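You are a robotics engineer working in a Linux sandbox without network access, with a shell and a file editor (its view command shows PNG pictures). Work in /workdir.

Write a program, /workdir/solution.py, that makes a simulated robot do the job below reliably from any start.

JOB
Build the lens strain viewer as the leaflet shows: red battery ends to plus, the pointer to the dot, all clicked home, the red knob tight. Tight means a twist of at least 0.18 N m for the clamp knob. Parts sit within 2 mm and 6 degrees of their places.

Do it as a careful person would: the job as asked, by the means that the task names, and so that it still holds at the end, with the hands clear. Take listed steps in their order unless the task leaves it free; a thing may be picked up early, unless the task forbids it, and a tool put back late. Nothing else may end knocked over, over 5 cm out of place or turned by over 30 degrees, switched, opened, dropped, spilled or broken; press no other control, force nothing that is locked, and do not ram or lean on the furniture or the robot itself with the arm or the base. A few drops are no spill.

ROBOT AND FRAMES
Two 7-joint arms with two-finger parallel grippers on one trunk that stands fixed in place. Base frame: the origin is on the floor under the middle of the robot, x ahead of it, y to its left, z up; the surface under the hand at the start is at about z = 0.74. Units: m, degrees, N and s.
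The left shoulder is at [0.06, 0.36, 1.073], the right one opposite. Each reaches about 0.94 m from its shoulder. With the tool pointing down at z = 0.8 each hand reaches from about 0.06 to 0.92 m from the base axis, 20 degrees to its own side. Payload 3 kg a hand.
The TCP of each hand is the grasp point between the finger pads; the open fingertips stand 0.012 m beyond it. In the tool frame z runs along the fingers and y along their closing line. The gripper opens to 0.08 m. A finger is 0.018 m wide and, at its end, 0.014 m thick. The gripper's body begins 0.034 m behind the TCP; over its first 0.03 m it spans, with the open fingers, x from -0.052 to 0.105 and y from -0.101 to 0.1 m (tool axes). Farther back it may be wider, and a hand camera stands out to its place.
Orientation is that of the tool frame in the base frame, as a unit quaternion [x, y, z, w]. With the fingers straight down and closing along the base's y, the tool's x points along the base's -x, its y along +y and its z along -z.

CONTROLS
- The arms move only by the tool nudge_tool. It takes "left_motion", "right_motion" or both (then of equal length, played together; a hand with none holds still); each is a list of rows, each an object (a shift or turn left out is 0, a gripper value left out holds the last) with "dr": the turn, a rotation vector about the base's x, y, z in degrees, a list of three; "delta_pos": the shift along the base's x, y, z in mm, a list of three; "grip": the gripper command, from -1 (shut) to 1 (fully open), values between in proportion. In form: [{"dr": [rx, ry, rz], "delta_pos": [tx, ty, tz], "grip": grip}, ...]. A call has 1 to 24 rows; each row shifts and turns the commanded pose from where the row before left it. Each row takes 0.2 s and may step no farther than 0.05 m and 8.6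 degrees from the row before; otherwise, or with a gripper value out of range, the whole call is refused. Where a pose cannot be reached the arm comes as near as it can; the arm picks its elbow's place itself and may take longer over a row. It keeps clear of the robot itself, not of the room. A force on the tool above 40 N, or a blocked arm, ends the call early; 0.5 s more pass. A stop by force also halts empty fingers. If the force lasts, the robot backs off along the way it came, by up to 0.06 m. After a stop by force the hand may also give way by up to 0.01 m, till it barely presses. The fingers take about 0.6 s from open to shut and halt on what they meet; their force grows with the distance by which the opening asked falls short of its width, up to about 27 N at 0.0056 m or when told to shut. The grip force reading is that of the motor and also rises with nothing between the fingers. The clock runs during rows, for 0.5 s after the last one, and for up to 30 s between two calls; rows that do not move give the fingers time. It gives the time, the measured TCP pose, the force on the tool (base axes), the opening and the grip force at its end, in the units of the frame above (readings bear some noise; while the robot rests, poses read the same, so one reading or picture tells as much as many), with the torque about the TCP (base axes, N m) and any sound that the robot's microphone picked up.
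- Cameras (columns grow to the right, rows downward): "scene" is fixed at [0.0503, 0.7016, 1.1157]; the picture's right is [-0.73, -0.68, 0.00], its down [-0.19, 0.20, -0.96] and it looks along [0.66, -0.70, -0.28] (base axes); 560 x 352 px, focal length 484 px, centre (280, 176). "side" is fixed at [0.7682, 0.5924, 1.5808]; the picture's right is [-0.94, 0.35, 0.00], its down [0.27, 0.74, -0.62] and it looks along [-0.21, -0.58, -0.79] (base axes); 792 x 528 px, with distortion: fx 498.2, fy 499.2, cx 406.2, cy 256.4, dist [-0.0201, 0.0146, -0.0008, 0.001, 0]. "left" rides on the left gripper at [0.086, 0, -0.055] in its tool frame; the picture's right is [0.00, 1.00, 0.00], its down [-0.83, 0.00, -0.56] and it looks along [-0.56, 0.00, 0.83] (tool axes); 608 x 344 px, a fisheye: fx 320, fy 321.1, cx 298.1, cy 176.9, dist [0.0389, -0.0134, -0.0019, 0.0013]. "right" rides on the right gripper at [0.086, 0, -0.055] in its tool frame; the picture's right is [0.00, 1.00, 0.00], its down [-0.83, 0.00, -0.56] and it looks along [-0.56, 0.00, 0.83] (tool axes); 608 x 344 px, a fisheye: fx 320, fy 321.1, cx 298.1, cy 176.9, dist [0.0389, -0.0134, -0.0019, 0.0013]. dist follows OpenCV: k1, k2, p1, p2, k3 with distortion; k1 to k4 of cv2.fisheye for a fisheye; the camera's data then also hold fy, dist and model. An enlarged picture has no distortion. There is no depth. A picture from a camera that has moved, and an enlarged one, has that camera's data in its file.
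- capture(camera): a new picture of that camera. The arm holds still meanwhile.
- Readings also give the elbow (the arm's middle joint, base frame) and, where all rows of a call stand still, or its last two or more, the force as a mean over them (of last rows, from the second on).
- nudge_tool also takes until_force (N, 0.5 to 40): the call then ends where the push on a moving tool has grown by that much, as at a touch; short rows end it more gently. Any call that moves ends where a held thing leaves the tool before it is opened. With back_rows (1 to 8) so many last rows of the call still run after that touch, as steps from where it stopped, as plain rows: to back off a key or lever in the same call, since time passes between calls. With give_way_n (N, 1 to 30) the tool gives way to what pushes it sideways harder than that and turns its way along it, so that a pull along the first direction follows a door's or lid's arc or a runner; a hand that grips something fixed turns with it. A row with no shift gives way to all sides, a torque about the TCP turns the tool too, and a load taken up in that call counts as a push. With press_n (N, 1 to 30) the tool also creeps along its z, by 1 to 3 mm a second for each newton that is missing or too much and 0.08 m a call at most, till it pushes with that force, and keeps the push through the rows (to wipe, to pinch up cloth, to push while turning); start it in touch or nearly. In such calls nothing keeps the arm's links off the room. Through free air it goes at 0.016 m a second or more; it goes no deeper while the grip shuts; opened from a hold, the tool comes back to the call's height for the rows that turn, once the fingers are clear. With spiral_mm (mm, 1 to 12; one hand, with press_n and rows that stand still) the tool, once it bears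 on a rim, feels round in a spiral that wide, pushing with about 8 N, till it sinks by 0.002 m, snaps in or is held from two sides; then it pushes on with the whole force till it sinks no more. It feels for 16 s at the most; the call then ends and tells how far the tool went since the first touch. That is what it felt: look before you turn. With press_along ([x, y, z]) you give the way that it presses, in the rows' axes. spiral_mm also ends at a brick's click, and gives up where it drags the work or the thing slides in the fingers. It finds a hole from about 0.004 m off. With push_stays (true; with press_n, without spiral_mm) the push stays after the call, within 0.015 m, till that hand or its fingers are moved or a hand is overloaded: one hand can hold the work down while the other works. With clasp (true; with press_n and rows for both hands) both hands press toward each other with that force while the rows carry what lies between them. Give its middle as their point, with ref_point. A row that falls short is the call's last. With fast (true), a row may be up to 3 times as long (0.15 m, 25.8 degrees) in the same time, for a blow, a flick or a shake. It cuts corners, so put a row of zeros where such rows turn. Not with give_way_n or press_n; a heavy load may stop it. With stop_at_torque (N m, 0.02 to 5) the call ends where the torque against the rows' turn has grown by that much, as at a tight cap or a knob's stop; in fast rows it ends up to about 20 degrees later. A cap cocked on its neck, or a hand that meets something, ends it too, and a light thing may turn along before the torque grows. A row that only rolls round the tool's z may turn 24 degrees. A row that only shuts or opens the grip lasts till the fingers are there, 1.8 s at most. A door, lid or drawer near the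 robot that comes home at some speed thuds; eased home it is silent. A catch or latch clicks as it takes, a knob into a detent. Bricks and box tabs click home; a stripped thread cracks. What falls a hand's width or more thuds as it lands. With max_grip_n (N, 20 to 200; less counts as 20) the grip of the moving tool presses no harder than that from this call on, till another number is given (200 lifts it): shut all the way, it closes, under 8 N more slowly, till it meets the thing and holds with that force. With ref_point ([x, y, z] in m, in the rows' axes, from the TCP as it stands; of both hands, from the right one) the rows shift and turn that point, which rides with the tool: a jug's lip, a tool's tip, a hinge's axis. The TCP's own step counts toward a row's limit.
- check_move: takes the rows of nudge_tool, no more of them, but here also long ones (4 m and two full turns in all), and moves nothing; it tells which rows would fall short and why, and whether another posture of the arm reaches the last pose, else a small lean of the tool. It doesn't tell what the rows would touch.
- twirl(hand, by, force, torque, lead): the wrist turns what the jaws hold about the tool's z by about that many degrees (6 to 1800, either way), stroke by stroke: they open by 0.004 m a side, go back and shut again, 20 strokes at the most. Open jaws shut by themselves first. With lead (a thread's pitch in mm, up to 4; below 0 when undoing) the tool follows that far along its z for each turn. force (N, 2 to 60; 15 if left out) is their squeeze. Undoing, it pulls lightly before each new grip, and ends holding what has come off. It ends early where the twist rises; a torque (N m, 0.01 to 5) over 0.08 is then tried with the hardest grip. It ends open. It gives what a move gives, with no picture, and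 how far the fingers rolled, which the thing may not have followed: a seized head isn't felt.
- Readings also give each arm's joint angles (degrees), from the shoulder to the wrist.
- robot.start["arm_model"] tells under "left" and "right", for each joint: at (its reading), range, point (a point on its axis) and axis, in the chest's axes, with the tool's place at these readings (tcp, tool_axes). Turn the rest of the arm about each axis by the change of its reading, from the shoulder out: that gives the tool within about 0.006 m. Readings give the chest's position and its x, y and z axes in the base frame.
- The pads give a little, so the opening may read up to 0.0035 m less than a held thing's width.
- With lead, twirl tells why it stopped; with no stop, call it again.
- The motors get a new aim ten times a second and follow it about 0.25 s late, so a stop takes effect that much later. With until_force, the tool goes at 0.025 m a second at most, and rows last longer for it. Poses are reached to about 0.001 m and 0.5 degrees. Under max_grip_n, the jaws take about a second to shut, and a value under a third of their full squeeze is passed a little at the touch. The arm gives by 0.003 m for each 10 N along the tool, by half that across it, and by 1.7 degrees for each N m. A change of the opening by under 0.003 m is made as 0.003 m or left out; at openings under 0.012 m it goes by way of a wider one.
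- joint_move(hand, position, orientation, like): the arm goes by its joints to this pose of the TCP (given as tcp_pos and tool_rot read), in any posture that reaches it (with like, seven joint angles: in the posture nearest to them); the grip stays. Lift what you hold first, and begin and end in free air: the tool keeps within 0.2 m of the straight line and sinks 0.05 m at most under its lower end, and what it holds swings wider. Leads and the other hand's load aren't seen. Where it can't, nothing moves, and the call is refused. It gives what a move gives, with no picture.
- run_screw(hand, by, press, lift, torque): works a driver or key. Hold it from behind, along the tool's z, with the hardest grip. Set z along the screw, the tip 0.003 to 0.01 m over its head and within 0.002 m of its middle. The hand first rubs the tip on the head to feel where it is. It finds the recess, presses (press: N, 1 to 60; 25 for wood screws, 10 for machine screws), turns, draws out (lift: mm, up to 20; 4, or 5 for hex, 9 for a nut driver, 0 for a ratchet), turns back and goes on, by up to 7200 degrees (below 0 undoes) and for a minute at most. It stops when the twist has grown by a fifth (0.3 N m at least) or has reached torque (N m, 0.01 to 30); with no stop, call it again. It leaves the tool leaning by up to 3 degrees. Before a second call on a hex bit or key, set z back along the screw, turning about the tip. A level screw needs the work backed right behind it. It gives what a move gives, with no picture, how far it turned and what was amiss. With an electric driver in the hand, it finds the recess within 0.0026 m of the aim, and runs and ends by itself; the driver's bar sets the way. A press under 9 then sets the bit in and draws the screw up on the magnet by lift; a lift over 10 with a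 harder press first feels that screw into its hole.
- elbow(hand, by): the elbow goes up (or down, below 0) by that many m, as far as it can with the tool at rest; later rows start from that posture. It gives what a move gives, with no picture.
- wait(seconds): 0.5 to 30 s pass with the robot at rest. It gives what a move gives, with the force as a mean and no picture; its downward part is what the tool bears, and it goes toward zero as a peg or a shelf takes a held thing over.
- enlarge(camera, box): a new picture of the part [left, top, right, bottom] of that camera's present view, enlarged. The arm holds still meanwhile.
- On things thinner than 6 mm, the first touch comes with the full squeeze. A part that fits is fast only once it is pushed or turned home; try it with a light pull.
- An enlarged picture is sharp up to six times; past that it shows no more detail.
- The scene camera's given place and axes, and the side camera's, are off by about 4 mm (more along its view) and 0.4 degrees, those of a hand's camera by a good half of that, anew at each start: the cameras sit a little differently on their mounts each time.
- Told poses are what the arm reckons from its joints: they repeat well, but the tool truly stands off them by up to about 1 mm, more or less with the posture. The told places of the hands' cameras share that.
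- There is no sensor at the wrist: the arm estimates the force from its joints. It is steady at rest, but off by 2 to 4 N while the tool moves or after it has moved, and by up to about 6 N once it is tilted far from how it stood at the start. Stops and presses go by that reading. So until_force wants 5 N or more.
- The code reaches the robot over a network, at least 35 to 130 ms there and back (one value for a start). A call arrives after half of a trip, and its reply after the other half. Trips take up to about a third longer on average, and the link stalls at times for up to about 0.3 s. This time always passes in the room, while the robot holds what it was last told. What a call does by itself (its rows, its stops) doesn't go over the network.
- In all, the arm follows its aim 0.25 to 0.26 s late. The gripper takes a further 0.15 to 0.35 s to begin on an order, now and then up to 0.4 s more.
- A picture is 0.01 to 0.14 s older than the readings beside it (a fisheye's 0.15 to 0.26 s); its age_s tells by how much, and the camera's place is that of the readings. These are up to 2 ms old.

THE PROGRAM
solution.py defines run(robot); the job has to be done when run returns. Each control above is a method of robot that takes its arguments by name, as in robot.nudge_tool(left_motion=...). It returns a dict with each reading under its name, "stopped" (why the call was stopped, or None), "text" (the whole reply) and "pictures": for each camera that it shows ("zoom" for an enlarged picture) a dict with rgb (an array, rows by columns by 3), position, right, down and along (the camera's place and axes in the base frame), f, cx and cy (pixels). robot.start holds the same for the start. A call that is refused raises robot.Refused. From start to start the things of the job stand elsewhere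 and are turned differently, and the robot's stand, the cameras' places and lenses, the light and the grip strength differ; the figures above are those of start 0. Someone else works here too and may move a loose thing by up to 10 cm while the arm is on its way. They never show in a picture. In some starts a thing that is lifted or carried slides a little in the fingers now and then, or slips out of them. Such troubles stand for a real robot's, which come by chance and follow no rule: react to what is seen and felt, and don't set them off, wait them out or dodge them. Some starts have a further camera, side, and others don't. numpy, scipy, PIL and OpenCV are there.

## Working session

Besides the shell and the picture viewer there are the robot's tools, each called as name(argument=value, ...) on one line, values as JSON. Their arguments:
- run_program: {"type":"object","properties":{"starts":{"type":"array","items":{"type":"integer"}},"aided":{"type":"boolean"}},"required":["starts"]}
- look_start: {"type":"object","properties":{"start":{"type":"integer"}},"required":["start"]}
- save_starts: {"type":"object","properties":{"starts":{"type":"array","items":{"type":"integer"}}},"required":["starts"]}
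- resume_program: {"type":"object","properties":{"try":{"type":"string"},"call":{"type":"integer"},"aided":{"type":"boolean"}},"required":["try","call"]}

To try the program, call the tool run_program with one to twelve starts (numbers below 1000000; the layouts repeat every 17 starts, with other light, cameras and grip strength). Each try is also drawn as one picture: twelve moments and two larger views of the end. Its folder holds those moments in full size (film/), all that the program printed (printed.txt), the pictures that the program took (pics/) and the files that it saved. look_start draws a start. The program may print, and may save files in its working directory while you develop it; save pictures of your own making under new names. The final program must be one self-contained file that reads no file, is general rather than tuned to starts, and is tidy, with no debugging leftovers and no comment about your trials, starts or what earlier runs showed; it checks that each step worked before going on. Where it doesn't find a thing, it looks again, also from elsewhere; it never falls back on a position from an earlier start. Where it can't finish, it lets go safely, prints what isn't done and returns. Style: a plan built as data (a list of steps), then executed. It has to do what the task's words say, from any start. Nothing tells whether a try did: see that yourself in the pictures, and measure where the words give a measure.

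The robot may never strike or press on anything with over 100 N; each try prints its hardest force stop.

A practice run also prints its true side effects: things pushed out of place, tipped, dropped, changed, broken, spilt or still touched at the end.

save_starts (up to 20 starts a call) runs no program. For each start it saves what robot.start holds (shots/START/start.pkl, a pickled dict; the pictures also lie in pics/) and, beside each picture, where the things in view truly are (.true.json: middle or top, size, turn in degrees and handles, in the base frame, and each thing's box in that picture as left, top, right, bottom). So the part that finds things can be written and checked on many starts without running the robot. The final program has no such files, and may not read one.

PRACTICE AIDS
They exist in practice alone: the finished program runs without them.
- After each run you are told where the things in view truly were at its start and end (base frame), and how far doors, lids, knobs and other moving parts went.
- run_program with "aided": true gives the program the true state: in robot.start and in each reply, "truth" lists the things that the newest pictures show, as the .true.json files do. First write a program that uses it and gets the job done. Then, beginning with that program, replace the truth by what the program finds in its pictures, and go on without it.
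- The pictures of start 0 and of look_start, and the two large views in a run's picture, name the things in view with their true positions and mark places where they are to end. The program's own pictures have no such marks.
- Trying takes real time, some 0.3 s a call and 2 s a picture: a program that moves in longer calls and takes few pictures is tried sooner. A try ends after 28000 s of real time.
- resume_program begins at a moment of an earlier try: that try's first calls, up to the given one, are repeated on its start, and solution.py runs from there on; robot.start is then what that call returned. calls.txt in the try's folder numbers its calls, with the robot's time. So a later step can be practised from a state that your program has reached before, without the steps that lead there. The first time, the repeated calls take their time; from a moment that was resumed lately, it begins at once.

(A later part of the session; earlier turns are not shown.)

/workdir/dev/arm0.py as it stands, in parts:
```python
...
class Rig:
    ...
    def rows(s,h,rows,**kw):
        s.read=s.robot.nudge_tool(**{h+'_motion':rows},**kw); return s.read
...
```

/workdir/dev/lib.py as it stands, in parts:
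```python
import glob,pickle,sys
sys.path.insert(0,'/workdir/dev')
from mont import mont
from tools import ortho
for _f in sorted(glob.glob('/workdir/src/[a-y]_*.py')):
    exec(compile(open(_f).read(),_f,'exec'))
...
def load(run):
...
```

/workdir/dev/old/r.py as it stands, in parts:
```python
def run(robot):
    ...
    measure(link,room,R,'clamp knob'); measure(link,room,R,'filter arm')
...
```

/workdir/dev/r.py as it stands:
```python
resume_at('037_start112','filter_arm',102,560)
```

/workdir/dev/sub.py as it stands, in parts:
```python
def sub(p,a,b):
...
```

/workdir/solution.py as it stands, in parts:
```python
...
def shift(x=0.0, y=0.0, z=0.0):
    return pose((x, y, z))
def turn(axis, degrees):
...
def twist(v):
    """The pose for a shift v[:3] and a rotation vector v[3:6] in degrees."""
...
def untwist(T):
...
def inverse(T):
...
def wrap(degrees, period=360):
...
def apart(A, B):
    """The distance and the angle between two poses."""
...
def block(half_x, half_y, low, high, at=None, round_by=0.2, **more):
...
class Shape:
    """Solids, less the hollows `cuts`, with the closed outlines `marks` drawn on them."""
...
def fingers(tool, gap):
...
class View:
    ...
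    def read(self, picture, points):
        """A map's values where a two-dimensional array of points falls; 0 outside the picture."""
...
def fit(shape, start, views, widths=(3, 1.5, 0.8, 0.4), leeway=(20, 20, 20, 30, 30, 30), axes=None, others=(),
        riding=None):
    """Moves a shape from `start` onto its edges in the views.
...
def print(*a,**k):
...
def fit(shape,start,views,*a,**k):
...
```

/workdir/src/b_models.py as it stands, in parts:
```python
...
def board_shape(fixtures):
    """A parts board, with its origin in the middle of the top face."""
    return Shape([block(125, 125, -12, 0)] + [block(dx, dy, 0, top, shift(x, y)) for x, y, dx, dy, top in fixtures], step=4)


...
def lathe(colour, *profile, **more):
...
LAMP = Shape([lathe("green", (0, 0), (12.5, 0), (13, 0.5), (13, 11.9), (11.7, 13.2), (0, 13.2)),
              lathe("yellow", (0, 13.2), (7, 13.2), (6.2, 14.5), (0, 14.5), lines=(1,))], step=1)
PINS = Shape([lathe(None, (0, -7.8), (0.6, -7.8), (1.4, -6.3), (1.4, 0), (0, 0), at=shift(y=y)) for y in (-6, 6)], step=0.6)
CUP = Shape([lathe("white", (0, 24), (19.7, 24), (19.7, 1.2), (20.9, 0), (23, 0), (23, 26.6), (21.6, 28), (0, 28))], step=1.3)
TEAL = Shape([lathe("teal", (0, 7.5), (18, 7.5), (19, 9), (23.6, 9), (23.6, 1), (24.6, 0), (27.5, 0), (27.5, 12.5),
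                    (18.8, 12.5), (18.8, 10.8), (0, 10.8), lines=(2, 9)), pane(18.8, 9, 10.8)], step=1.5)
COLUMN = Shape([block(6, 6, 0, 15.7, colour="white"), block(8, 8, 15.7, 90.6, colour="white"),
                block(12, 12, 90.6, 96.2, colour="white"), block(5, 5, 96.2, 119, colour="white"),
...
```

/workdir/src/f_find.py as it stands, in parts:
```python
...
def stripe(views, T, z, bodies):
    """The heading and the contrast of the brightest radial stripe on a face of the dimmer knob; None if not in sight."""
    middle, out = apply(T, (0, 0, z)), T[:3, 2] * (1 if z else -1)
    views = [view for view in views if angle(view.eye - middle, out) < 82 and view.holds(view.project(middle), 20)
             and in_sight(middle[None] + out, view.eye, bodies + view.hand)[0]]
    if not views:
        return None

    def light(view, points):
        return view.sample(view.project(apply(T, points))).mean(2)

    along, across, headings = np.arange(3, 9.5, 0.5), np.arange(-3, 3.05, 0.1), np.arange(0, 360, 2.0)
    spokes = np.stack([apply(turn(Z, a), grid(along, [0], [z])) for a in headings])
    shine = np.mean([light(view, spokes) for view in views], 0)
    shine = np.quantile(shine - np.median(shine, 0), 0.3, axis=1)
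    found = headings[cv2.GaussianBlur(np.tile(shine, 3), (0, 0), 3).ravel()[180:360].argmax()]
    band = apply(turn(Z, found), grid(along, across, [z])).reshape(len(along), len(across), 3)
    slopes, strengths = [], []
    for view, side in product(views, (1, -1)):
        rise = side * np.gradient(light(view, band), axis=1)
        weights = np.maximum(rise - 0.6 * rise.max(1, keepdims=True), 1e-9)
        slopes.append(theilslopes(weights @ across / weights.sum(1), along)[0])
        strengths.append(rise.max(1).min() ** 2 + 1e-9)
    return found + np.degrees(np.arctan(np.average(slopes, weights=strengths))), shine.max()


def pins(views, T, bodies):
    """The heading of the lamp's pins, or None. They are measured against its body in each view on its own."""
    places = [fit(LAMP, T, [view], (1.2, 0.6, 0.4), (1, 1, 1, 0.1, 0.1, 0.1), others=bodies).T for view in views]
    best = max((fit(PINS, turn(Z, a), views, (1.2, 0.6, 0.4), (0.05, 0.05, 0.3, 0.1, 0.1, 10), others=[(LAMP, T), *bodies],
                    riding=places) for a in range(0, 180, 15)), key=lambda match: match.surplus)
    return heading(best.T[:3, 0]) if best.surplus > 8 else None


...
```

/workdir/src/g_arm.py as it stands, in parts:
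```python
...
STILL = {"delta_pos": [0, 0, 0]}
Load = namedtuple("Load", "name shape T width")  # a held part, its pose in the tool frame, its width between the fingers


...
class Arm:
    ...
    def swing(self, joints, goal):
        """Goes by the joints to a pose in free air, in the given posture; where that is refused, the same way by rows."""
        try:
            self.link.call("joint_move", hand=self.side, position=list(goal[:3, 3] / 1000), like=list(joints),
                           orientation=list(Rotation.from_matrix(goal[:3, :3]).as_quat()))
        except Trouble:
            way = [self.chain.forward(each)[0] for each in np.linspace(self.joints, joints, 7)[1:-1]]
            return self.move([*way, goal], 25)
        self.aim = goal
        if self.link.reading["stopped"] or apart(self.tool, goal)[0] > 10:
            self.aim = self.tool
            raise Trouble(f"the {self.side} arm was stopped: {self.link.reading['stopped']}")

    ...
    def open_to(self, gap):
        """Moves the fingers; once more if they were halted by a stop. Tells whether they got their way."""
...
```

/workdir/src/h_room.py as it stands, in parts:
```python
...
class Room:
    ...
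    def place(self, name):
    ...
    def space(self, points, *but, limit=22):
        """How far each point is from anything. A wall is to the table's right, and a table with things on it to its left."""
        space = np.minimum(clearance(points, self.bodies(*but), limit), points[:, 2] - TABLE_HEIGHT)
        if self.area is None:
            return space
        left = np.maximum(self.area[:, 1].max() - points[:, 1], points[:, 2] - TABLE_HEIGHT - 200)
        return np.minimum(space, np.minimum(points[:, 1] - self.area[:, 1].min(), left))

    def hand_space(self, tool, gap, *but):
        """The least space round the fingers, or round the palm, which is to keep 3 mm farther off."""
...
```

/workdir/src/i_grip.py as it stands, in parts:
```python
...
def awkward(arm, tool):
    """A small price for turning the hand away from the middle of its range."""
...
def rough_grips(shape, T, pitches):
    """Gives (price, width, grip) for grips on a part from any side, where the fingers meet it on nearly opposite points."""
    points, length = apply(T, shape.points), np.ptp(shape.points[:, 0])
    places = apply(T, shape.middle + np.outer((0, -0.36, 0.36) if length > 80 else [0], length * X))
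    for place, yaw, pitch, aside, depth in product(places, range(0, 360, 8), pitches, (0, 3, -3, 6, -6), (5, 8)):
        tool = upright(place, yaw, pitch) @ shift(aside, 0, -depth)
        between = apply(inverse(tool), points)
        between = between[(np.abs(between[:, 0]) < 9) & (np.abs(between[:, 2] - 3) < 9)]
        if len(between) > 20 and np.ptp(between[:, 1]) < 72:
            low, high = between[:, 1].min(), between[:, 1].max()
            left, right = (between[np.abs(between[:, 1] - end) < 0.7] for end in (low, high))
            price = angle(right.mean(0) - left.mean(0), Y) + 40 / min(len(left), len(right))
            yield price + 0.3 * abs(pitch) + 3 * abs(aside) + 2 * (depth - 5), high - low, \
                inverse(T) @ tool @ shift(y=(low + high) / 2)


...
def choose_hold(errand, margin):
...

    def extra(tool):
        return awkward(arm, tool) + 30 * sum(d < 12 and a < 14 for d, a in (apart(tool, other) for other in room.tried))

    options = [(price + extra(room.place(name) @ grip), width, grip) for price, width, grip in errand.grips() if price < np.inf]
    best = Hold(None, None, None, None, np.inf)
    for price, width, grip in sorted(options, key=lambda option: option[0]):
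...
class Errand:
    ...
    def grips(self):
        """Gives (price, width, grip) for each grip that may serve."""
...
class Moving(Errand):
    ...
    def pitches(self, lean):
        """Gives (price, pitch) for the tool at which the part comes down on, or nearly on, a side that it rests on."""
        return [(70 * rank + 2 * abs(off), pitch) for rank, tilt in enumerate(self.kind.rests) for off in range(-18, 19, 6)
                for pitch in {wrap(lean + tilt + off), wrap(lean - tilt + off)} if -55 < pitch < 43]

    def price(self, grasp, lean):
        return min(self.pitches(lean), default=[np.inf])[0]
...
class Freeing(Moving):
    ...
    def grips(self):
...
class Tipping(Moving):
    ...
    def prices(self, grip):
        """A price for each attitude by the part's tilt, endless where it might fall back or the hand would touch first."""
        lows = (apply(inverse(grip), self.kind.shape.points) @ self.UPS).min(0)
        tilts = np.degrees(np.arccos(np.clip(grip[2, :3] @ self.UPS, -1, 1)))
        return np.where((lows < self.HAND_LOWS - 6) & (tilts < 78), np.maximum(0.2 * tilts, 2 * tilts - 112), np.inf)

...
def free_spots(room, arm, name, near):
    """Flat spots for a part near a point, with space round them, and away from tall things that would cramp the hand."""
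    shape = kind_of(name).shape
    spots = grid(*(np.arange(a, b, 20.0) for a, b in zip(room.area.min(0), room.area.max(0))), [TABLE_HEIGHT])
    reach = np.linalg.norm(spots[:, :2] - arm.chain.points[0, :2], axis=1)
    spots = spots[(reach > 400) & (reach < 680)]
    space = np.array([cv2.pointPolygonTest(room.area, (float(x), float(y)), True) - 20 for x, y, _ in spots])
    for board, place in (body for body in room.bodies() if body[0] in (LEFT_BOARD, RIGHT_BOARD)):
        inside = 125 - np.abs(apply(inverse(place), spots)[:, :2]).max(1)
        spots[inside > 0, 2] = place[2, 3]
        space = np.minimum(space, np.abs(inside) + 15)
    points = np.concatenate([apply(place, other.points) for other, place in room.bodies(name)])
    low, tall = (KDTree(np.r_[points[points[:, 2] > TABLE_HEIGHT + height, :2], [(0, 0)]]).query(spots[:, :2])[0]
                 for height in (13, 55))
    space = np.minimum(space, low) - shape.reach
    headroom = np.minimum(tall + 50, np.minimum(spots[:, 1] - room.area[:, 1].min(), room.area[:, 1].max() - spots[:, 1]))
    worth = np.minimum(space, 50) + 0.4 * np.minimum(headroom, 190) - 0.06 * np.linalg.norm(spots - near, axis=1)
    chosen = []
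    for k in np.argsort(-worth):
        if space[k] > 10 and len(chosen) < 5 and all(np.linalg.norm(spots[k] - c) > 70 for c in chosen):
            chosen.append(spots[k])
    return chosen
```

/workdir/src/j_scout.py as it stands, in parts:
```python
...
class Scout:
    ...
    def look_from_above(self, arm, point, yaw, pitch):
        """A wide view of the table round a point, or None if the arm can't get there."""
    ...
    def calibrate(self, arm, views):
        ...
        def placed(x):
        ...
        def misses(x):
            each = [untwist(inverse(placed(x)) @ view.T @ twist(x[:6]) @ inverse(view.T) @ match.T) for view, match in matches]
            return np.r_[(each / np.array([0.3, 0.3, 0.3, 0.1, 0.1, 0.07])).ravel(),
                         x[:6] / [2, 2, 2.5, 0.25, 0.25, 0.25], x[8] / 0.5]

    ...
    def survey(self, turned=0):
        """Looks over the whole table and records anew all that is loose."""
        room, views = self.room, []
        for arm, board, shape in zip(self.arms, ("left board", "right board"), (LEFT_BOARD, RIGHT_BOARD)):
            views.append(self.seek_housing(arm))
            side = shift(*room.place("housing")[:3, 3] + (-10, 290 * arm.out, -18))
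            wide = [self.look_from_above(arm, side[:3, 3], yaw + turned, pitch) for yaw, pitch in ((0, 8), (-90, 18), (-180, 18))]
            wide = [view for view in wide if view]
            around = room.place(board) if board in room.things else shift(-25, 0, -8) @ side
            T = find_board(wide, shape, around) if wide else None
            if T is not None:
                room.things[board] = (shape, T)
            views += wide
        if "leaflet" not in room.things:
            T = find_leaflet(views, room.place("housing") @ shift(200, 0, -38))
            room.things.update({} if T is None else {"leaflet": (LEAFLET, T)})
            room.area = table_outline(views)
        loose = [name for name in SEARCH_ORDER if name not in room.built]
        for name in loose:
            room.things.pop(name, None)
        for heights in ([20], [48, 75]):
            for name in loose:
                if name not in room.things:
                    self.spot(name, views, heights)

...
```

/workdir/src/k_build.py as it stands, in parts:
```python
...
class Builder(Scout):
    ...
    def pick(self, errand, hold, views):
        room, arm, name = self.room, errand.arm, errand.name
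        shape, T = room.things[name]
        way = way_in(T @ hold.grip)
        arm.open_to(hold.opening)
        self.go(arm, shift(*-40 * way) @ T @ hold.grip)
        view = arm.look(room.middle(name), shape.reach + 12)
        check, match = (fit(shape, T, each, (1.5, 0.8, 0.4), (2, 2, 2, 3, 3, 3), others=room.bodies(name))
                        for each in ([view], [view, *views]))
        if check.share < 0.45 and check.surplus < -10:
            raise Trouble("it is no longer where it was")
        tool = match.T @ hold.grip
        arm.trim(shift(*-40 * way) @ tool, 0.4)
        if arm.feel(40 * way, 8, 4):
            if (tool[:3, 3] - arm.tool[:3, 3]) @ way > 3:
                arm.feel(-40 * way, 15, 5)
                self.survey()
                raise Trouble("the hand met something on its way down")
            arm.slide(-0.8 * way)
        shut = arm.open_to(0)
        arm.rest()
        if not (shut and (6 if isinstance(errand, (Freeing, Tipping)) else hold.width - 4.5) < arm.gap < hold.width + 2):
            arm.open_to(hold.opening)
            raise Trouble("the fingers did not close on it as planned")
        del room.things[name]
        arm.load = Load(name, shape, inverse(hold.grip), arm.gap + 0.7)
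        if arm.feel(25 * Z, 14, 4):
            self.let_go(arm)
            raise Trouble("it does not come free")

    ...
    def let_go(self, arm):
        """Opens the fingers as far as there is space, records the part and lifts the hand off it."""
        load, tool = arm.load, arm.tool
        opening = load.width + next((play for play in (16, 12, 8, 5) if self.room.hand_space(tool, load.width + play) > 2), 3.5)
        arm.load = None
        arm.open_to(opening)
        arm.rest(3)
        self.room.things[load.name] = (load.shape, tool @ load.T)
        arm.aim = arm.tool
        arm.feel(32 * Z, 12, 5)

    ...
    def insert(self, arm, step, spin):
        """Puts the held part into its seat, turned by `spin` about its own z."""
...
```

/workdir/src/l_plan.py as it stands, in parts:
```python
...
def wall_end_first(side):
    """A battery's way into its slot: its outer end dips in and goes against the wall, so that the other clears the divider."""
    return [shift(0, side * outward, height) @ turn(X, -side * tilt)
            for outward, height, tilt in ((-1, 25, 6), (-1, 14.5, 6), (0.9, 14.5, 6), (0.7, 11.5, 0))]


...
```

```bash
cd /workdir && cp -r src dev/old/src_039 && cat dev/sub.py && cat > /tmp/tidy.py <<'EOF'
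import sys; sys.path.insert(0,'/workdir/dev')
from sub import sub
S='/workdir/src/'
sub(S+'b_models.py','''    return Shape([block(125, 125, -12, 0)] + [block(dx, dy, 0, top, shift(x, y)) for x, y, dx, dy, top in fixtures], step=4)
''','''    blocks = [block(dx, dy, 0, top, shift(x, y)) for x, y, dx, dy, top in fixtures]
    return Shape([block(125, 125, -12, 0), *blocks], step=4)
''')
sub(S+'b_models.py','''PINS = Shape([lathe(None, (0, -7.8), (0.6, -7.8), (1.4, -6.3), (1.4, 0), (0, 0), at=shift(y=y)) for y in (-6, 6)], step=0.6)
CUP = Shape([lathe("white", (0, 24), (19.7, 24), (19.7, 1.2), (20.9, 0), (23, 0), (23, 26.6), (21.6, 28), (0, 28))], step=1.3)
''','''PINS = Shape([lathe(None, (0, -7.8), (0.6, -7.8), (1.4, -6.3), (1.4, 0), (0, 0), at=shift(y=y)) for y in (-6, 6)],
             step=0.6)
CUP = Shape([lathe("white", (0, 24), (19.7, 24), (19.7, 1.2), (20.9, 0), (23, 0), (23, 26.6), (21.6, 28), (0, 28))],
            step=1.3)
''')
sub(S+'f_find.py','''    """The heading and the contrast of the brightest radial stripe on a face of the dimmer knob; None if not in sight."""''',
'''    """The heading and contrast of the brightest radial stripe on a face of the dimmer knob; None if not in sight."""''')
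sub(S+'f_find.py','''    best = max((fit(PINS, turn(Z, a), views, (1.2, 0.6, 0.4), (0.05, 0.05, 0.3, 0.1, 0.1, 10), others=[(LAMP, T), *bodies],
                    riding=places) for a in range(0, 180, 15)), key=lambda match: match.surplus)
''','''    matches = [fit(PINS, turn(Z, a), views, (1.2, 0.6, 0.4), (0.05, 0.05, 0.3, 0.1, 0.1, 10),
                   others=[(LAMP, T), *bodies], riding=places) for a in range(0, 180, 15)]
    best = max(matches, key=lambda match: match.surplus)
''')
sub(S+'g_arm.py','''Load = namedtuple("Load", "name shape T width")  # a held part, its pose in the tool frame, its width between the fingers
''','''# A held part, its pose in the tool frame and its width between the fingers.
Load = namedtuple("Load", "name shape T width")
''')
sub(S+'g_arm.py','''        """Goes by the joints to a pose in free air, in the given posture; where that is refused, the same way by rows."""''',
'''        """Goes by the joints to a pose in free air, in that posture; where this is refused, the same way by rows."""''')
sub(S+'h_room.py','''        """How far each point is from anything. A wall is to the table's right, and a table with things on it to its left."""''',
'''        """How far each point is from anything. A wall is to the table's right, and another table to its left."""''')
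sub(S+'i_grip.py','''    """Gives (price, width, grip) for grips on a part from any side, where the fingers meet it on nearly opposite points."""''',
'''    """Gives (price, width, grip) for grips from any side, where the fingers meet a part on nearly opposite points."""''')
sub(S+'i_grip.py','''    def extra(tool):
        return awkward(arm, tool) + 30 * sum(d < 12 and a < 14 for d, a in (apart(tool, other) for other in room.tried))

    options = [(price + extra(room.place(name) @ grip), width, grip) for price, width, grip in errand.grips() if price < np.inf]
''','''    def extra(grip):
        tool = room.place(name) @ grip
        return awkward(arm, tool) + 30 * sum(d < 12 and a < 14 for d, a in (apart(tool, other) for other in room.tried))

    options = [(price + extra(grip), width, grip) for price, width, grip in errand.grips() if price < np.inf]
''')
sub(S+'i_grip.py','''        return [(70 * rank + 2 * abs(off), pitch) for rank, tilt in enumerate(self.kind.rests) for off in range(-18, 19, 6)
                for pitch in {wrap(lean + tilt + off), wrap(lean - tilt + off)} if -55 < pitch < 43]
''','''        return [(70 * rank + 2 * abs(off), pitch)
                for rank, tilt in enumerate(self.kind.rests) for off in range(-18, 19, 6)
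                for pitch in {wrap(lean + tilt + off), wrap(lean - tilt + off)} if -55 < pitch < 43]
''')
sub(S+'i_grip.py','''        """A price for each attitude by the part's tilt, endless where it might fall back or the hand would touch first."""''',
'''        """Prices each attitude by the part's tilt: endless where it might fall back or the hand would touch first."""''')
sub(S+'i_grip.py','''    """Flat spots for a part near a point, with space round them, and away from tall things that would cramp the hand."""''',
'''    """Flat spots for a part near a point, with space round them, and away from tall things that cramp the hand."""''')
sub(S+'i_grip.py','''    headroom = np.minimum(tall + 50, np.minimum(spots[:, 1] - room.area[:, 1].min(), room.area[:, 1].max() - spots[:, 1]))
''','''    headroom = np.min([tall + 50, spots[:, 1] - room.area[:, 1].min(), room.area[:, 1].max() - spots[:, 1]], 0)
''')
sub(S+'j_scout.py','''            each = [untwist(inverse(placed(x)) @ view.T @ twist(x[:6]) @ inverse(view.T) @ match.T) for view, match in matches]
''','''            each = [untwist(inverse(placed(x)) @ view.T @ twist(x[:6]) @ inverse(view.T) @ match.T)
                    for view, match in matches]
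''')
sub(S+'j_scout.py','''            wide = [self.look_from_above(arm, side[:3, 3], yaw + turned, pitch) for yaw, pitch in ((0, 8), (-90, 18), (-180, 18))]
''','''            wide = [self.look_from_above(arm, side[:3, 3], yaw + turned, pitch)
                    for yaw, pitch in ((0, 8), (-90, 18), (-180, 18))]
''')
sub(S+'k_build.py','''        if not (shut and (6 if isinstance(errand, (Freeing, Tipping)) else hold.width - 4.5) < arm.gap < hold.width + 2):
''','''        least = 6 if isinstance(errand, (Freeing, Tipping)) else hold.width - 4.5
        if not (shut and least < arm.gap < hold.width + 2):
''')
sub(S+'k_build.py','''        opening = load.width + next((play for play in (16, 12, 8, 5) if self.room.hand_space(tool, load.width + play) > 2), 3.5)
        arm.load = None
        arm.open_to(opening)
''','''        plays = (play for play in (16, 12, 8, 5) if self.room.hand_space(tool, load.width + play) > 2)
        arm.load = None
        arm.open_to(load.width + next(plays, 3.5))
''')
sub(S+'l_plan.py','''    """A battery's way into its slot: its outer end dips in and goes against the wall, so that the other clears the divider."""''',
'''    """A battery's way in: its outer end dips in and goes against the wall, so that the other clears the divider."""''')
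# uniform joins: every file ends in one newline and (but the first) starts with two blank lines
import glob
for k,f in enumerate(sorted(glob.glob(S+'[a-y]_*.py'))):
    t=open(f).read().strip('\n')+'\n'
    open(f,'w').write(('\n\n' if k else '')+t)
EOF
python /tmp/tidy.py && cat src/[a-y]_*.py > solution.py && awk 'length>120 {print FILENAME":"FNR": "length}' solution.py; python -c "
import time; t=time.time(); import solution; print('import ok', time.time()-t)"; grep -n -B3 -A1 '^# -----' solution.py | head -100; wc solution.py
```

```text
def sub(p,a,b):
    p='/workdir/'+p; s=open(p).read(); assert s.count(a)==1,(p,s.count(a),a); open(p,'w').write(s.replace(a,b))
import ok 0.7849948406219482
16-X, Y, Z = np.eye(3)
17-
18-
19:# ---------------------------------------------------------------- poses
20-
--
93-    return pose(A[:3, 3] + share * (B[:3, 3] - A[:3, 3]), A[:3, :3] @ axes)
94-
95-
96:# ---------------------------------------------------------------- shapes
97-
--
260-
261-
262-
263:# ---------------------------------------------------------------- what stands on the table
264-
--
294-                 block(60, 205, 0, 130, shift(134), colour="any")], step=8)
295-
296-
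297:# ---------------------------------------------------------------- the parts, with z up as they sit when built in
298-
--
334-                  pane(13.9, 11, 16)], step=1.3)
335-
336-
337:# ---------------------------------------------------------------- the hand, in its tool frame
338-
--
366-    return upright(point - apply(upright((0, 0, 0), yaw, pitch) @ LENS, (0, 0, distance)), yaw, pitch)
367-
368-
369:# ---------------------------------------------------------------- pictures
370-
--
574-    return max(matches, key=lambda match: match.share)
575-
576-
577:# ---------------------------------------------------------------- what is known of each part beforehand
578-
--
644-    return KINDS[name.rstrip(" 12")]
645-
646-
647:# ---------------------------------------------------------------- finding things in pictures
648-
--
931-        corners += [view.on_level(p[:, 0], TABLE_HEIGHT)[:, :2] for p in patches if cv2.contourArea(p) > 8000]
932-    return cv2.convexHull(np.concatenate(corners).astype(np.float32))[:, 0]
933-
934:# ---------------------------------------------------------------- an arm
935-
--
1177-
1178-
1179-
1180:# ---------------------------------------------------------------- the room and the ways through it
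1181-
--
1291-        return [option[0] for option in chosen]
1292-
1293-
1294:# ---------------------------------------------------------------- choosing a grip
1295-
--
1532-    return chosen
1533-
1534-
1535:# ---------------------------------------------------------------- looking round
1536-
--
1726-        raise Lost(f"the {name} is nowhere in sight")
1727-
1728-
1729:# ---------------------------------------------------------------- handling the parts
1730-
--
2047-        room.built.append(step.part)
2048-
2049-
2050:# ---------------------------------------------------------------- the plan, in the leaflet's order
2051-
  2204  13737 112584 solution.pyTraceback (most recent call last):
  File "/tmp/tidy.py", line 4, in <module>
    sub(S+'b_models.py','''    return Shape([block(125, 125, -12, 0)] + [block(dx, dy, 0, top, shift(x, y)) for x, y, dx, dy, top in fixtures], step=4)
    ~~~^^^^^^^^^^^^^^^^^^^^^^^^^^^^^^^^^^^^^^^^^^^^^^^^^^^^^^^^^^^^^^^^^^^^^^^^^^^^^^^^^^^^^^^^^^^^^^^^^^^^^^^^^^^^^^^^^^^^^^^^^^^^^^^^^^^^^^^^^^^^^^^^
    ''','''    blocks = [block(dx, dy, 0, top, shift(x, y)) for x, y, dx, dy, top in fixtures]
    ^^^^^^^^^^^^^^^^^^^^^^^^^^^^^^^^^^^^^^^^^^^^^^^^^^^^^^^^^^^^^^^^^^^^^^^^^^^^^^^^^^^^^^^^^^
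        return Shape([block(125, 125, -12, 0), *blocks], step=4)
        ^^^^^^^^^^^^^^^^^^^^^^^^^^^^^^^^^^^^^^^^^^^^^^^^^^^^^^^^
    ''')
    ^^^^
  File "/workdir/dev/sub.py", line 2, in sub
    p='/workdir/'+p; s=open(p).read(); assert s.count(a)==1,(p,s.count(a),a); open(p,'w').write(s.replace(a,b))
                       ~~~~^^^
FileNotFoundError: [Errno 2] No such file or directory: '/workdir//workdir/src/b_models.py'
```

```bash
cd /workdir && sed -i "s#^S='/workdir/src/'#S='src/'#" /tmp/tidy.py && python /tmp/tidy.py && cat src/[a-y]_*.py > solution.py && awk 'length>120 {print FILENAME":"FNR": "length}' solution.py; python -c "
import time; t=time.time(); import solution; print('import ok', time.time()-t)"; python - <<'EOF'
import re
t=open('/workdir/solution.py').read()
print('triple blank', len(re.findall(r'\n\n\n\n', t)), 'headers w/o 2 blanks', len(re.findall(r'[^\n]\n\n?# -----', t)))
print(t.count('\n'), [l for l in t.split('\n') if l.endswith(' ')])
EOF
cat dev/hooks.py | head -70
```

```text
import ok 0.7566366195678711
triple blank 0 headers w/o 2 blanks 0
2109 []

# ---- dev hooks (not in the final program)
import pickle, os, time, sys
np.set_printoptions(precision=1,suppress=True,linewidth=220)
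DEV=dict(calls=0,looks=0,tag='',b=None,start=None,resume=None,t0=time.time())
NM={'battery':'battery','cover':'battery cover','dimmer knob':'dimmer knob','lamp':'lamp module','diffuser cup':'diffuser cup','teal ring':'teal filter ring','column':'square column','filter arm':'filter arm','clamp knob':'clamp knob','yellow ring':'yellow filter ring','eyepiece':'eyepiece'}
_LOGF=open('log.txt','w')
def LOG(*a): print('[%d %.0f]'%(DEV['calls'],DEV['b'].link.reading['clock'] if DEV['b'] else 0),*a,file=_LOGF,flush=True)
_print=print
def print(*a,**k):
    _print(*a,**k)
    if 'file' not in k: LOG('##',*a)
def vs_truth(name,T):
    kind=kind_of(name); c=apply(T,kind.shape.middle-[0,0,3.9*(kind.shape is LAMP)]); L=[t for t in DEV['b'].link.reading.get('truth') or [] if t['name']==NM[kind.name]]
    s='at %s tilt %.0f yaw %.0f'%(c.round(),angle(T[:3,2],Z),heading(T[:3,0]))
    if not L: return s
    t=min(L,key=lambda t:np.linalg.norm(np.array(t['centre'])*1000-c)); return s+' | err %s true tilt %s yaw %.0f'%((c-np.array(t['centre'])*1000).round(1),t['tilt'],t['yaw'])
_look=Arm.look
def _logged_look(self,point,radius):
    v=_look(self,point,radius); DEV['calls']+=1; b=DEV['b']
    e=dict(tag=DEV['tag']+':'+sys._getframe(1).f_code.co_name,side=self.side,T=v.T,tool=v.tool,gap=self.gap,f=v.f,centre=v.centre,mount=self.mount,point=np.array(point),radius=radius,call=DEV['calls'],cast=v.cast,
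           clock=self.link.reading['clock'],truth=self.link.reading.get('truth'),joints=self.joints,load=self.load and (self.load.name,self.load.T),things={n:T for n,(s,T) in b.room.things.items()},area=b.room.area)
    with open('log.pkl','ab') as f: pickle.dump(e,f)
    v.index=DEV['looks']; DEV['looks']+=1
    return v
Arm.look=_logged_look
_call=Link.call
def _logged_call(self,name,**k):
    try: r=_call(self,name,**k)
    finally: DEV['calls']+=1
    odd=[l for l in r['text'].split('\n') if 'leant' in l or l.startswith('heard') or (l.startswith('stopped') and 'as much as was asked' not in l)]
    if odd or name=='twirl' or 'spiral_mm' in k: LOG('    !',name,[l for l in r['text'].split('\n') if not l.startswith(('left','right','chest','clock','truth','stops so'))],*([np.array(r[k['hand']+'_tcp_pos'])*1000,r[k['hand']+'_moment']] if name=='twirl' else []))
    return r
Link.call=_logged_call
_fit=fit
def fit(shape,start,views,*a,**k):
    m=_fit(shape,start,views,*a,**k); f=sys._getframe(1); who=f.f_code.co_name
    if who=='<genexpr>': who=f.f_back.f_code.co_name
    if who in('pick','sight_support','fit_housing'):
        LOG('    fit',who,'#'+','.join(str(v.index) for v in views),'%.2f'%m.share,np.r_[apply(m.T,shape.middle)-apply(start,shape.middle),untwist(m.T@inverse(start))[3:]])
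    return m
_fit_about=fit_about
def fit_about(shape,start,views,*a,**k):
    m=_fit_about(shape,start,views,*a,**k); who=sys._getframe(1).f_code.co_name
    if who in('sight_support','fit_housing'): LOG('    fit',who,'#'+','.join(str(v.index) for v in views),'%.2f'%m.share,np.r_[apply(m.T,shape.middle)-apply(start,shape.middle),untwist(m.T@inverse(start))[3:]])
    return m
_likeliest=likeliest
def likeliest(views,kind,starts,*a,**k):
    m=_likeliest(views,kind,starts,*a,**k); c=kind.shape.middle
    LOG('    fit',sys._getframe(1).f_code.co_name,'#'+','.join(str(v.index) for v in views),'%.2f'%m.share,np.r_[apply(m.T,c)-apply(starts[0],c),untwist(m.T@inverse(starts[0]))[3:]])
    return m
def wrapm(cls,name,after=None,before=None):
    f=getattr(cls,name)
    def g(self,*a,**k):
        if before: before(self,*a,**k)
        t=time.process_time(); r=f(self,*a,**k)
        if after: after(self,r,time.process_time()-t,*a,**k)
        return r
    setattr(cls,name,g)
def _init(self,r,t,robot):
    DEV['b']=self
    if DEV['resume']:
        st=DEV['resume']; SHP={'housing':HOUSING,'left board':LEFT_BOARD,'right board':RIGHT_BOARD,'leaflet':LEAFLET}
        self.room.things={n:(SHP.get(n) or kind_of(n).shape,T) for n,T in st['things'].items()}; self.room.area=st['area']; self.room.built=list(st['built']); DEV['calls']=st['calls']
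        for a in self.arms:
            a.mount,a.cast,a.aim=st['arms'][a.side]; a.aim=a.tool if a.aim is None else a.aim; self.calibrated.add(a)
            if a.side in st['parked']: self.parked.add(a)
def _pre_init(self,robot):
    if DEV['resume']:
        for k in('arm_model','pictures'): robot.start[k]=DEV['resume']['start'][k]
```

```bash
cd /workdir && cp solution.py dev/old/solution_040.py && md5sum solution.py
```

```text
df307e0ce8bd6203d0045ec1a58bd987  solution.py
```

run_program(starts=[200,201,202,203,204,205])

```text
start 200: the program ran to its end; ended at 1146 s after 664 calls; force stops 0; side effects: none; picture: runs/040_start200/film.png
truly, at the start (base frame, m): diffuser cup middle [0.409, -0.288, 0.766], turned -69.0 degrees; teal filter ring middle [0.519, -0.318, 0.758], turned 79.0 degrees; filter arm middle [0.513, 0.372, 0.771], turned -96.0 degrees; yellow filter ring middle [0.451, -0.194, 0.761], turned 26.0 degrees; eyepiece middle [0.571, -0.148, 0.76], turned -90.0 degrees; battery middle [0.556, 0.231, 0.747], turned 86.0 degrees; battery middle [0.443, 0.247, 0.759], turned 34.0 degrees; battery cover middle [0.317, 0.283, 0.761], turned -28.0 degrees; lamp module middle [0.346, -0.16, 0.764], turned -80.0 degrees; square column middle [0.494, 0.252, 0.821], turned -96.0 degrees; clamp knob middle [0.432, -0.107, 0.759], turned 40.0 degrees; dimmer knob middle [0.405, -0.349, 0.76], turned 177.0 degrees; strain viewer leaflet middle [0.719, -0.006, 0.873], turned -94.0 degrees; left strain viewer parts board middle [0.434, 0.339, 0.755], turned -96.0 degrees; right strain viewer parts board middle [0.444, -0.229, 0.75], turned -80.0 degrees; viewer housing middle [0.479, 0.055, 0.764], turned -90.0 degrees
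truly, at the end (base frame, m): diffuser cup middle [0.511, 0.05, 0.792], turned -72.0 degrees; teal filter ring middle [0.511, 0.05, 0.804], turned 80.0 degrees; filter arm middle [0.512, 0.077, 0.87], turned -94.0 degrees; yellow filter ring middle [0.511, 0.05, 0.87], turned 22.0 degrees; eyepiece middle [0.511, 0.05, 0.886], turned -60.0 degrees; battery middle [0.44, 0.027, 0.767], turned -95.0 degrees; battery middle [0.445, 0.084, 0.766], turned -94.0 degrees; battery cover middle [0.442, 0.055, 0.783], turned -94.0 degrees; lamp module middle [0.51, 0.05, 0.79], turned -94.0 degrees; square column middle [0.516, 0.118, 0.829], turned -94.0 degrees; clamp knob middle [0.516, 0.118, 0.89], turned 26.0 degrees; dimmer knob middle [0.507, -0.016, 0.786], turned -95.0 degrees
battery 1: built in
battery 2: built in
cover: built in
dimmer knob: built in
lamp: built in
diffuser cup: it is no longer where it was
diffuser cup: built in
teal ring: built in
column: built in
filter arm: built in
clamp knob: built in
yellow ring: built in
eyepiece: built in

start 201: the program ran to its end; ended at 1630 s after 968 calls; force stops 0; side effects: none; picture: runs/040_start201/film.png
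truly, at the start (base frame, m): diffuser cup middle [0.561, -0.241, 0.766], turned -11.0 degrees; teal filter ring middle [0.476, -0.446, 0.758], turned 124.0 degrees; filter arm middle [0.604, 0.316, 0.771], turned -84.0 degrees; yellow filter ring middle [0.549, -0.327, 0.761], turned -50.0 degrees; eyepiece middle [0.562, -0.465, 0.76], turned 66.0 degrees; battery middle [0.469, 0.171, 0.759], turned 161.0 degrees; battery middle [0.654, 0.156, 0.759], turned -174.0 degrees; battery cover middle [0.492, 0.313, 0.761], turned -49.0 degrees; lamp module middle [0.427, -0.221, 0.763], turned 146.0 degrees; square column middle [0.612, 0.194, 0.821], turned -84.0 degrees; clamp knob middle [0.676, -0.198, 0.754], turned -86.0 degrees; dimmer knob middle [0.683, -0.278, 0.752], turned -84.0 degrees; right strain viewer parts board middle [0.547, -0.327, 0.75], turned -85.0 degrees; left strain viewer parts board middle [0.534, 0.266, 0.755], turned -84.0 degrees; viewer housing middle [0.579, -0.045, 0.764], turned -90.0 degrees; strain viewer leaflet middle [0.803, -0.011, 0.873], turned -91.0 degrees
truly, at the end (base frame, m): diffuser cup middle [0.61, -0.045, 0.792], turned -7.0 degrees; teal filter ring middle [0.611, -0.045, 0.804], turned 125.0 degrees; filter arm middle [0.61, -0.017, 0.87], turned -90.0 degrees; yellow filter ring middle [0.549, -0.327, 0.761], turned -50.0 degrees; eyepiece middle [0.562, -0.465, 0.76], turned 66.0 degrees; battery middle [0.542, -0.016, 0.767], turned -90.0 degrees; battery middle [0.542, -0.073, 0.766], turned -90.0 degrees; battery cover middle [0.542, -0.045, 0.783], turned -90.0 degrees; lamp module middle [0.61, -0.044, 0.79], turned 90.0 degrees; square column middle [0.61, 0.024, 0.829], turned -90.0 degrees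; clamp knob middle [0.61, 0.024, 0.89], turned 36.0 degrees; dimmer knob middle [0.612, -0.11, 0.786], turned -90.0 degrees
battery 1: it does not come to lie so that it can be built in
battery 1: built in
battery 2: built in
cover: built in
dimmer knob: built in
lamp: built in
diffuser cup: built in
teal ring: built in
column: built in
filter arm: the left arm was stopped: stopped (left hand): the held thing left the tool; the commanded pose is now the measured one
filter arm: it does not come to lie so that it can be built in
filter arm: built in
clamp knob: it does not come tight
Not done: clamp knob, yellow ring, eyepiece

start 202: the program ran to its end; ended at 935 s after 553 calls; force stops 0; side effects: none; picture: runs/040_start202/film.png
truly, at the start (base frame, m): diffuser cup middle [0.489, -0.202, 0.766], turned 102.0 degrees; teal filter ring middle [0.467, -0.317, 0.756], turned -93.0 degrees; filter arm middle [0.655, 0.381, 0.771], turned -88.0 degrees; yellow filter ring middle [0.71, -0.093, 0.757], turned -88.0 degrees; eyepiece middle [0.669, -0.274, 0.766], turned -44.0 degrees; battery middle [0.705, 0.275, 0.759], turned 171.0 degrees; battery middle [0.493, 0.228, 0.759], turned -28.0 degrees; battery cover middle [0.559, 0.412, 0.761], turned -111.0 degrees; lamp module middle [0.713, -0.196, 0.763], turned 19.0 degrees; square column middle [0.654, 0.259, 0.821], turned -88.0 degrees; clamp knob middle [0.634, -0.108, 0.759], turned -72.0 degrees; dimmer knob middle [0.735, -0.285, 0.753], turned 45.0 degrees; left strain viewer parts board middle [0.581, 0.336, 0.755], turned -88.0 degrees; right strain viewer parts board middle [0.599, -0.225, 0.75], turned -90.0 degrees; viewer housing middle [0.629, 0.055, 0.764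], turned -90.0 degrees
truly, at the end (base frame, m): diffuser cup middle [0.66, 0.054, 0.792], turned 98.0 degrees; teal filter ring middle [0.661, 0.054, 0.804], turned -49.0 degrees; filter arm middle [0.66, 0.08, 0.87], turned -90.0 degrees; yellow filter ring middle [0.66, 0.054, 0.87], turned -123.0 degrees; eyepiece middle [0.659, 0.054, 0.886], turned -44.0 degrees; battery middle [0.592, 0.082, 0.766], turned -90.0 degrees; battery middle [0.592, 0.025, 0.766], turned -90.0 degrees; battery cover middle [0.592, 0.054, 0.783], turned -90.0 degrees; lamp module middle [0.66, 0.053, 0.79], turned 90.0 degrees; square column middle [0.661, 0.121, 0.829], turned 0.0 degrees; clamp knob middle [0.661, 0.121, 0.89], turned -94.0 degrees; dimmer knob middle [0.662, -0.013, 0.786], turned -90.0 degrees
battery 1: built in
battery 2: built in
cover: built in
dimmer knob: built in
lamp: built in
diffuser cup: built in
teal ring: built in
column: built in
filter arm: built in
clamp knob: built in
yellow ring: built in
eyepiece: built in

start 203: the program ran to its end; ended at 1143 s after 698 calls; force stops 0; side effects: none; picture: runs/040_start203/film.png
truly, at the start (base frame, m): diffuser cup middle [0.685, -0.373, 0.766], turned 72.0 degrees; teal filter ring middle [0.542, -0.146, 0.758], turned -68.0 degrees; filter arm middle [0.648, 0.316, 0.771], turned -92.0 degrees; yellow filter ring middle [0.543, -0.289, 0.761], turned 55.0 degrees; eyepiece middle [0.608, -0.382, 0.766], turned -123.0 degrees; battery middle [0.548, 0.188, 0.759], turned -11.0 degrees; battery middle [0.467, 0.23, 0.759], turned 159.0 degrees; battery cover middle [0.566, 0.368, 0.761], turned 89.0 degrees; lamp module middle [0.754, -0.27, 0.753], turned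 -52.0 degrees; square column middle [0.639, 0.194, 0.821], turned -92.0 degrees; clamp knob middle [0.465, -0.206, 0.753], turned 127.0 degrees; dimmer knob middle [0.462, -0.273, 0.753], turned -158.0 degrees; right strain viewer parts board middle [0.599, -0.275, 0.75], turned -90.0 degrees; viewer housing middle [0.629, 0.005, 0.764], turned -90.0 degrees; left strain viewer parts board middle [0.572, 0.277, 0.755], turned -92.0 degrees; strain viewer leaflet middle [0.939, -0.064, 0.873], turned -75.0 degrees
truly, at the end (base frame, m): diffuser cup middle [0.658, 0.008, 0.792], turned 75.0 degrees; teal filter ring middle [0.658, 0.008, 0.804], turned -116.0 degrees; filter arm middle [0.659, 0.035, 0.87], turned -91.0 degrees; yellow filter ring middle [0.66, 0.008, 0.87], turned 55.0 degrees; eyepiece middle [0.659, 0.008, 0.886], turned -123.0 degrees; battery middle [0.59, -0.02, 0.766], turned -91.0 degrees; battery middle [0.591, 0.037, 0.767], turned -91.0 degrees; battery cover middle [0.591, 0.009, 0.783], turned 89.0 degrees; lamp module middle [0.659, 0.008, 0.79], turned -91.0 degrees; square column middle [0.66, 0.075, 0.829], turned -91.0 degrees; clamp knob middle [0.66, 0.075, 0.89], turned 1.0 degrees; dimmer knob middle [0.66, -0.059, 0.786], turned -91.0 degrees
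battery 1: built in
battery 2: built in
cover: built in
dimmer knob: built in
lamp: built in
diffuser cup: built in
teal ring: built in
column: built in
filter arm: built in
clamp knob: built in
yellow ring: built in
eyepiece: built in

start 204: the program ran to its end; ended at 1087 s after 641 calls; force stops 0; side effects: none; picture: runs/040_start204/film.png
truly, at the start (base frame, m): diffuser cup middle [0.573, -0.337, 0.766], turned 91.0 degrees; teal filter ring middle [0.618, -0.41, 0.757], turned 25.0 degrees; filter arm middle [0.724, 0.327, 0.771], turned -90.0 degrees; yellow filter ring middle [0.768, -0.153, 0.757], turned -171.0 degrees; eyepiece middle [0.737, -0.426, 0.762], turned 6.0 degrees; battery middle [0.496, 0.246, 0.747], turned -68.0 degrees; battery middle [0.527, 0.183, 0.759], turned -126.0 degrees; battery cover middle [0.625, 0.266, 0.761], turned 72.0 degrees; lamp module middle [0.814, -0.255, 0.751], turned -55.0 degrees; square column middle [0.719, 0.205, 0.821], turned -90.0 degrees; clamp knob middle [0.673, -0.139, 0.75], turned 157.0 degrees; dimmer knob middle [0.643, -0.341, 0.76], turned -157.0 degrees; left strain viewer parts board middle [0.649, 0.285, 0.755], turned -90.0 degrees; right strain viewer parts board middle [0.645, -0.278, 0.75], turned -85.0 degrees; viewer housing middle [0.679, 0.005, 0.764], turned -90.0 degrees
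truly, at the end (base frame, m): diffuser cup middle [0.71, 0.005, 0.792], turned 97.0 degrees; teal filter ring middle [0.71, 0.005, 0.804], turned -22.0 degrees; filter arm middle [0.71, 0.032, 0.87], turned -90.0 degrees; yellow filter ring middle [0.71, 0.005, 0.87], turned -145.0 degrees; eyepiece middle [0.711, 0.004, 0.886], turned -153.0 degrees; battery middle [0.642, 0.034, 0.766], turned -90.0 degrees; battery middle [0.642, -0.024, 0.766], turned -90.0 degrees; battery cover middle [0.642, 0.005, 0.783], turned 90.0 degrees; lamp module middle [0.71, 0.005, 0.79], turned -90.0 degrees; square column middle [0.709, 0.073, 0.829], turned -90.0 degrees; clamp knob middle [0.709, 0.073, 0.89], turned 96.0 degrees; dimmer knob middle [0.712, -0.061, 0.786], turned -91.0 degrees
battery 1: built in
battery 2: built in
cover: built in
dimmer knob: built in
lamp: built in
diffuser cup: built in
teal ring: built in
column: built in
filter arm: built in
clamp knob: built in
yellow ring: built in
eyepiece: built in

start 205: the program ran to its end; ended at 1096 s after 604 calls; force stops 0; side effects: none; picture: runs/040_start205/film.png
truly, at the start (base frame, m): diffuser cup middle [0.459, -0.328, 0.761], turned -111.0 degrees; teal filter ring middle [0.566, -0.407, 0.756], turned -48.0 degrees; filter arm middle [0.674, 0.327, 0.771], turned -90.0 degrees; yellow filter ring middle [0.476, -0.198, 0.761], turned 21.0 degrees; eyepiece middle [0.672, -0.314, 0.766], turned 33.0 degrees; battery middle [0.661, 0.478, 0.747], turned -167.0 degrees; battery middle [0.612, 0.119, 0.747], turned -52.0 degrees; battery cover middle [0.468, 0.42, 0.757], turned -167.0 degrees; lamp module middle [0.663, -0.472, 0.751], turned -85.0 degrees; square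 column middle [0.669, 0.205, 0.821], turned -90.0 degrees; clamp knob middle [0.599, -0.171, 0.759], turned -160.0 degrees; dimmer knob middle [0.542, -0.212, 0.76], turned 66.0 degrees; left strain viewer parts board middle [0.599, 0.285, 0.755], turned -90.0 degrees; right strain viewer parts board middle [0.599, -0.275, 0.75], turned -90.0 degrees; viewer housing middle [0.629, 0.005, 0.764], turned -90.0 degrees
truly, at the end (base frame, m): diffuser cup middle [0.66, 0.006, 0.792], turned -67.0 degrees; teal filter ring middle [0.66, 0.006, 0.804], turned -95.0 degrees; filter arm middle [0.66, 0.033, 0.87], turned -90.0 degrees; yellow filter ring middle [0.66, 0.006, 0.87], turned 20.0 degrees; eyepiece middle [0.66, 0.006, 0.886], turned 34.0 degrees; battery middle [0.591, 0.035, 0.767], turned -90.0 degrees; battery middle [0.591, -0.023, 0.767], turned -90.0 degrees; battery cover middle [0.591, 0.006, 0.783], turned 90.0 degrees; lamp module middle [0.659, 0.006, 0.79], turned -90.0 degrees; square column middle [0.659, 0.074, 0.829], turned -90.0 degrees; clamp knob middle [0.659, 0.074, 0.89], turned -177.0 degrees; dimmer knob middle [0.661, -0.06, 0.786], turned -90.0 degrees
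battery 1: built in
battery 2: built in
cover: built in
dimmer knob: built in
lamp: built in
diffuser cup: built in
teal ring: built in
column: built in
filter arm: built in
clamp knob: built in
yellow ring: built in
eyepiece: built in
```

```bash
cd /workdir; ls runs/040_start201 | head -20; grep -n twirl runs/040_start201/calls.txt | cut -c1-400; tail -22 runs/040_start201/calls.txt | cut -c1-330
```

```text
calls.txt
film
film.png
pics
printed.txt
solution.py
959:959 1479.4 s twirl
960:960 1542.4 s twirl
961:961 1581.3 s twirl
962:962 1595.2 s twirl
963:963 1609.0 s twirl
964:964 1622.8 s twirl
947 1403.7 s enlarge
948 1406.4 s nudge_tool
949 1407.1 s nudge_tool
950 1407.2 s enlarge
951 1408.9 s enlarge
952 1410.3 s nudge_tool
953 1411.0 s nudge_tool
954 1411.8 s nudge_tool
955 1412.5 s nudge_tool
956 1413.3 s nudge_tool
957 1414.0 s nudge_tool
958 1416.5 s nudge_tool
959 1479.4 s twirl
960 1542.4 s twirl
961 1581.3 s twirl
962 1595.2 s twirl
963 1609.0 s twirl
964 1622.8 s twirl
965 1624.7 s nudge_tool
966 1626.7 s nudge_tool
967 1629.1 s joint_move
968 1629.8 s nudge_tool
```

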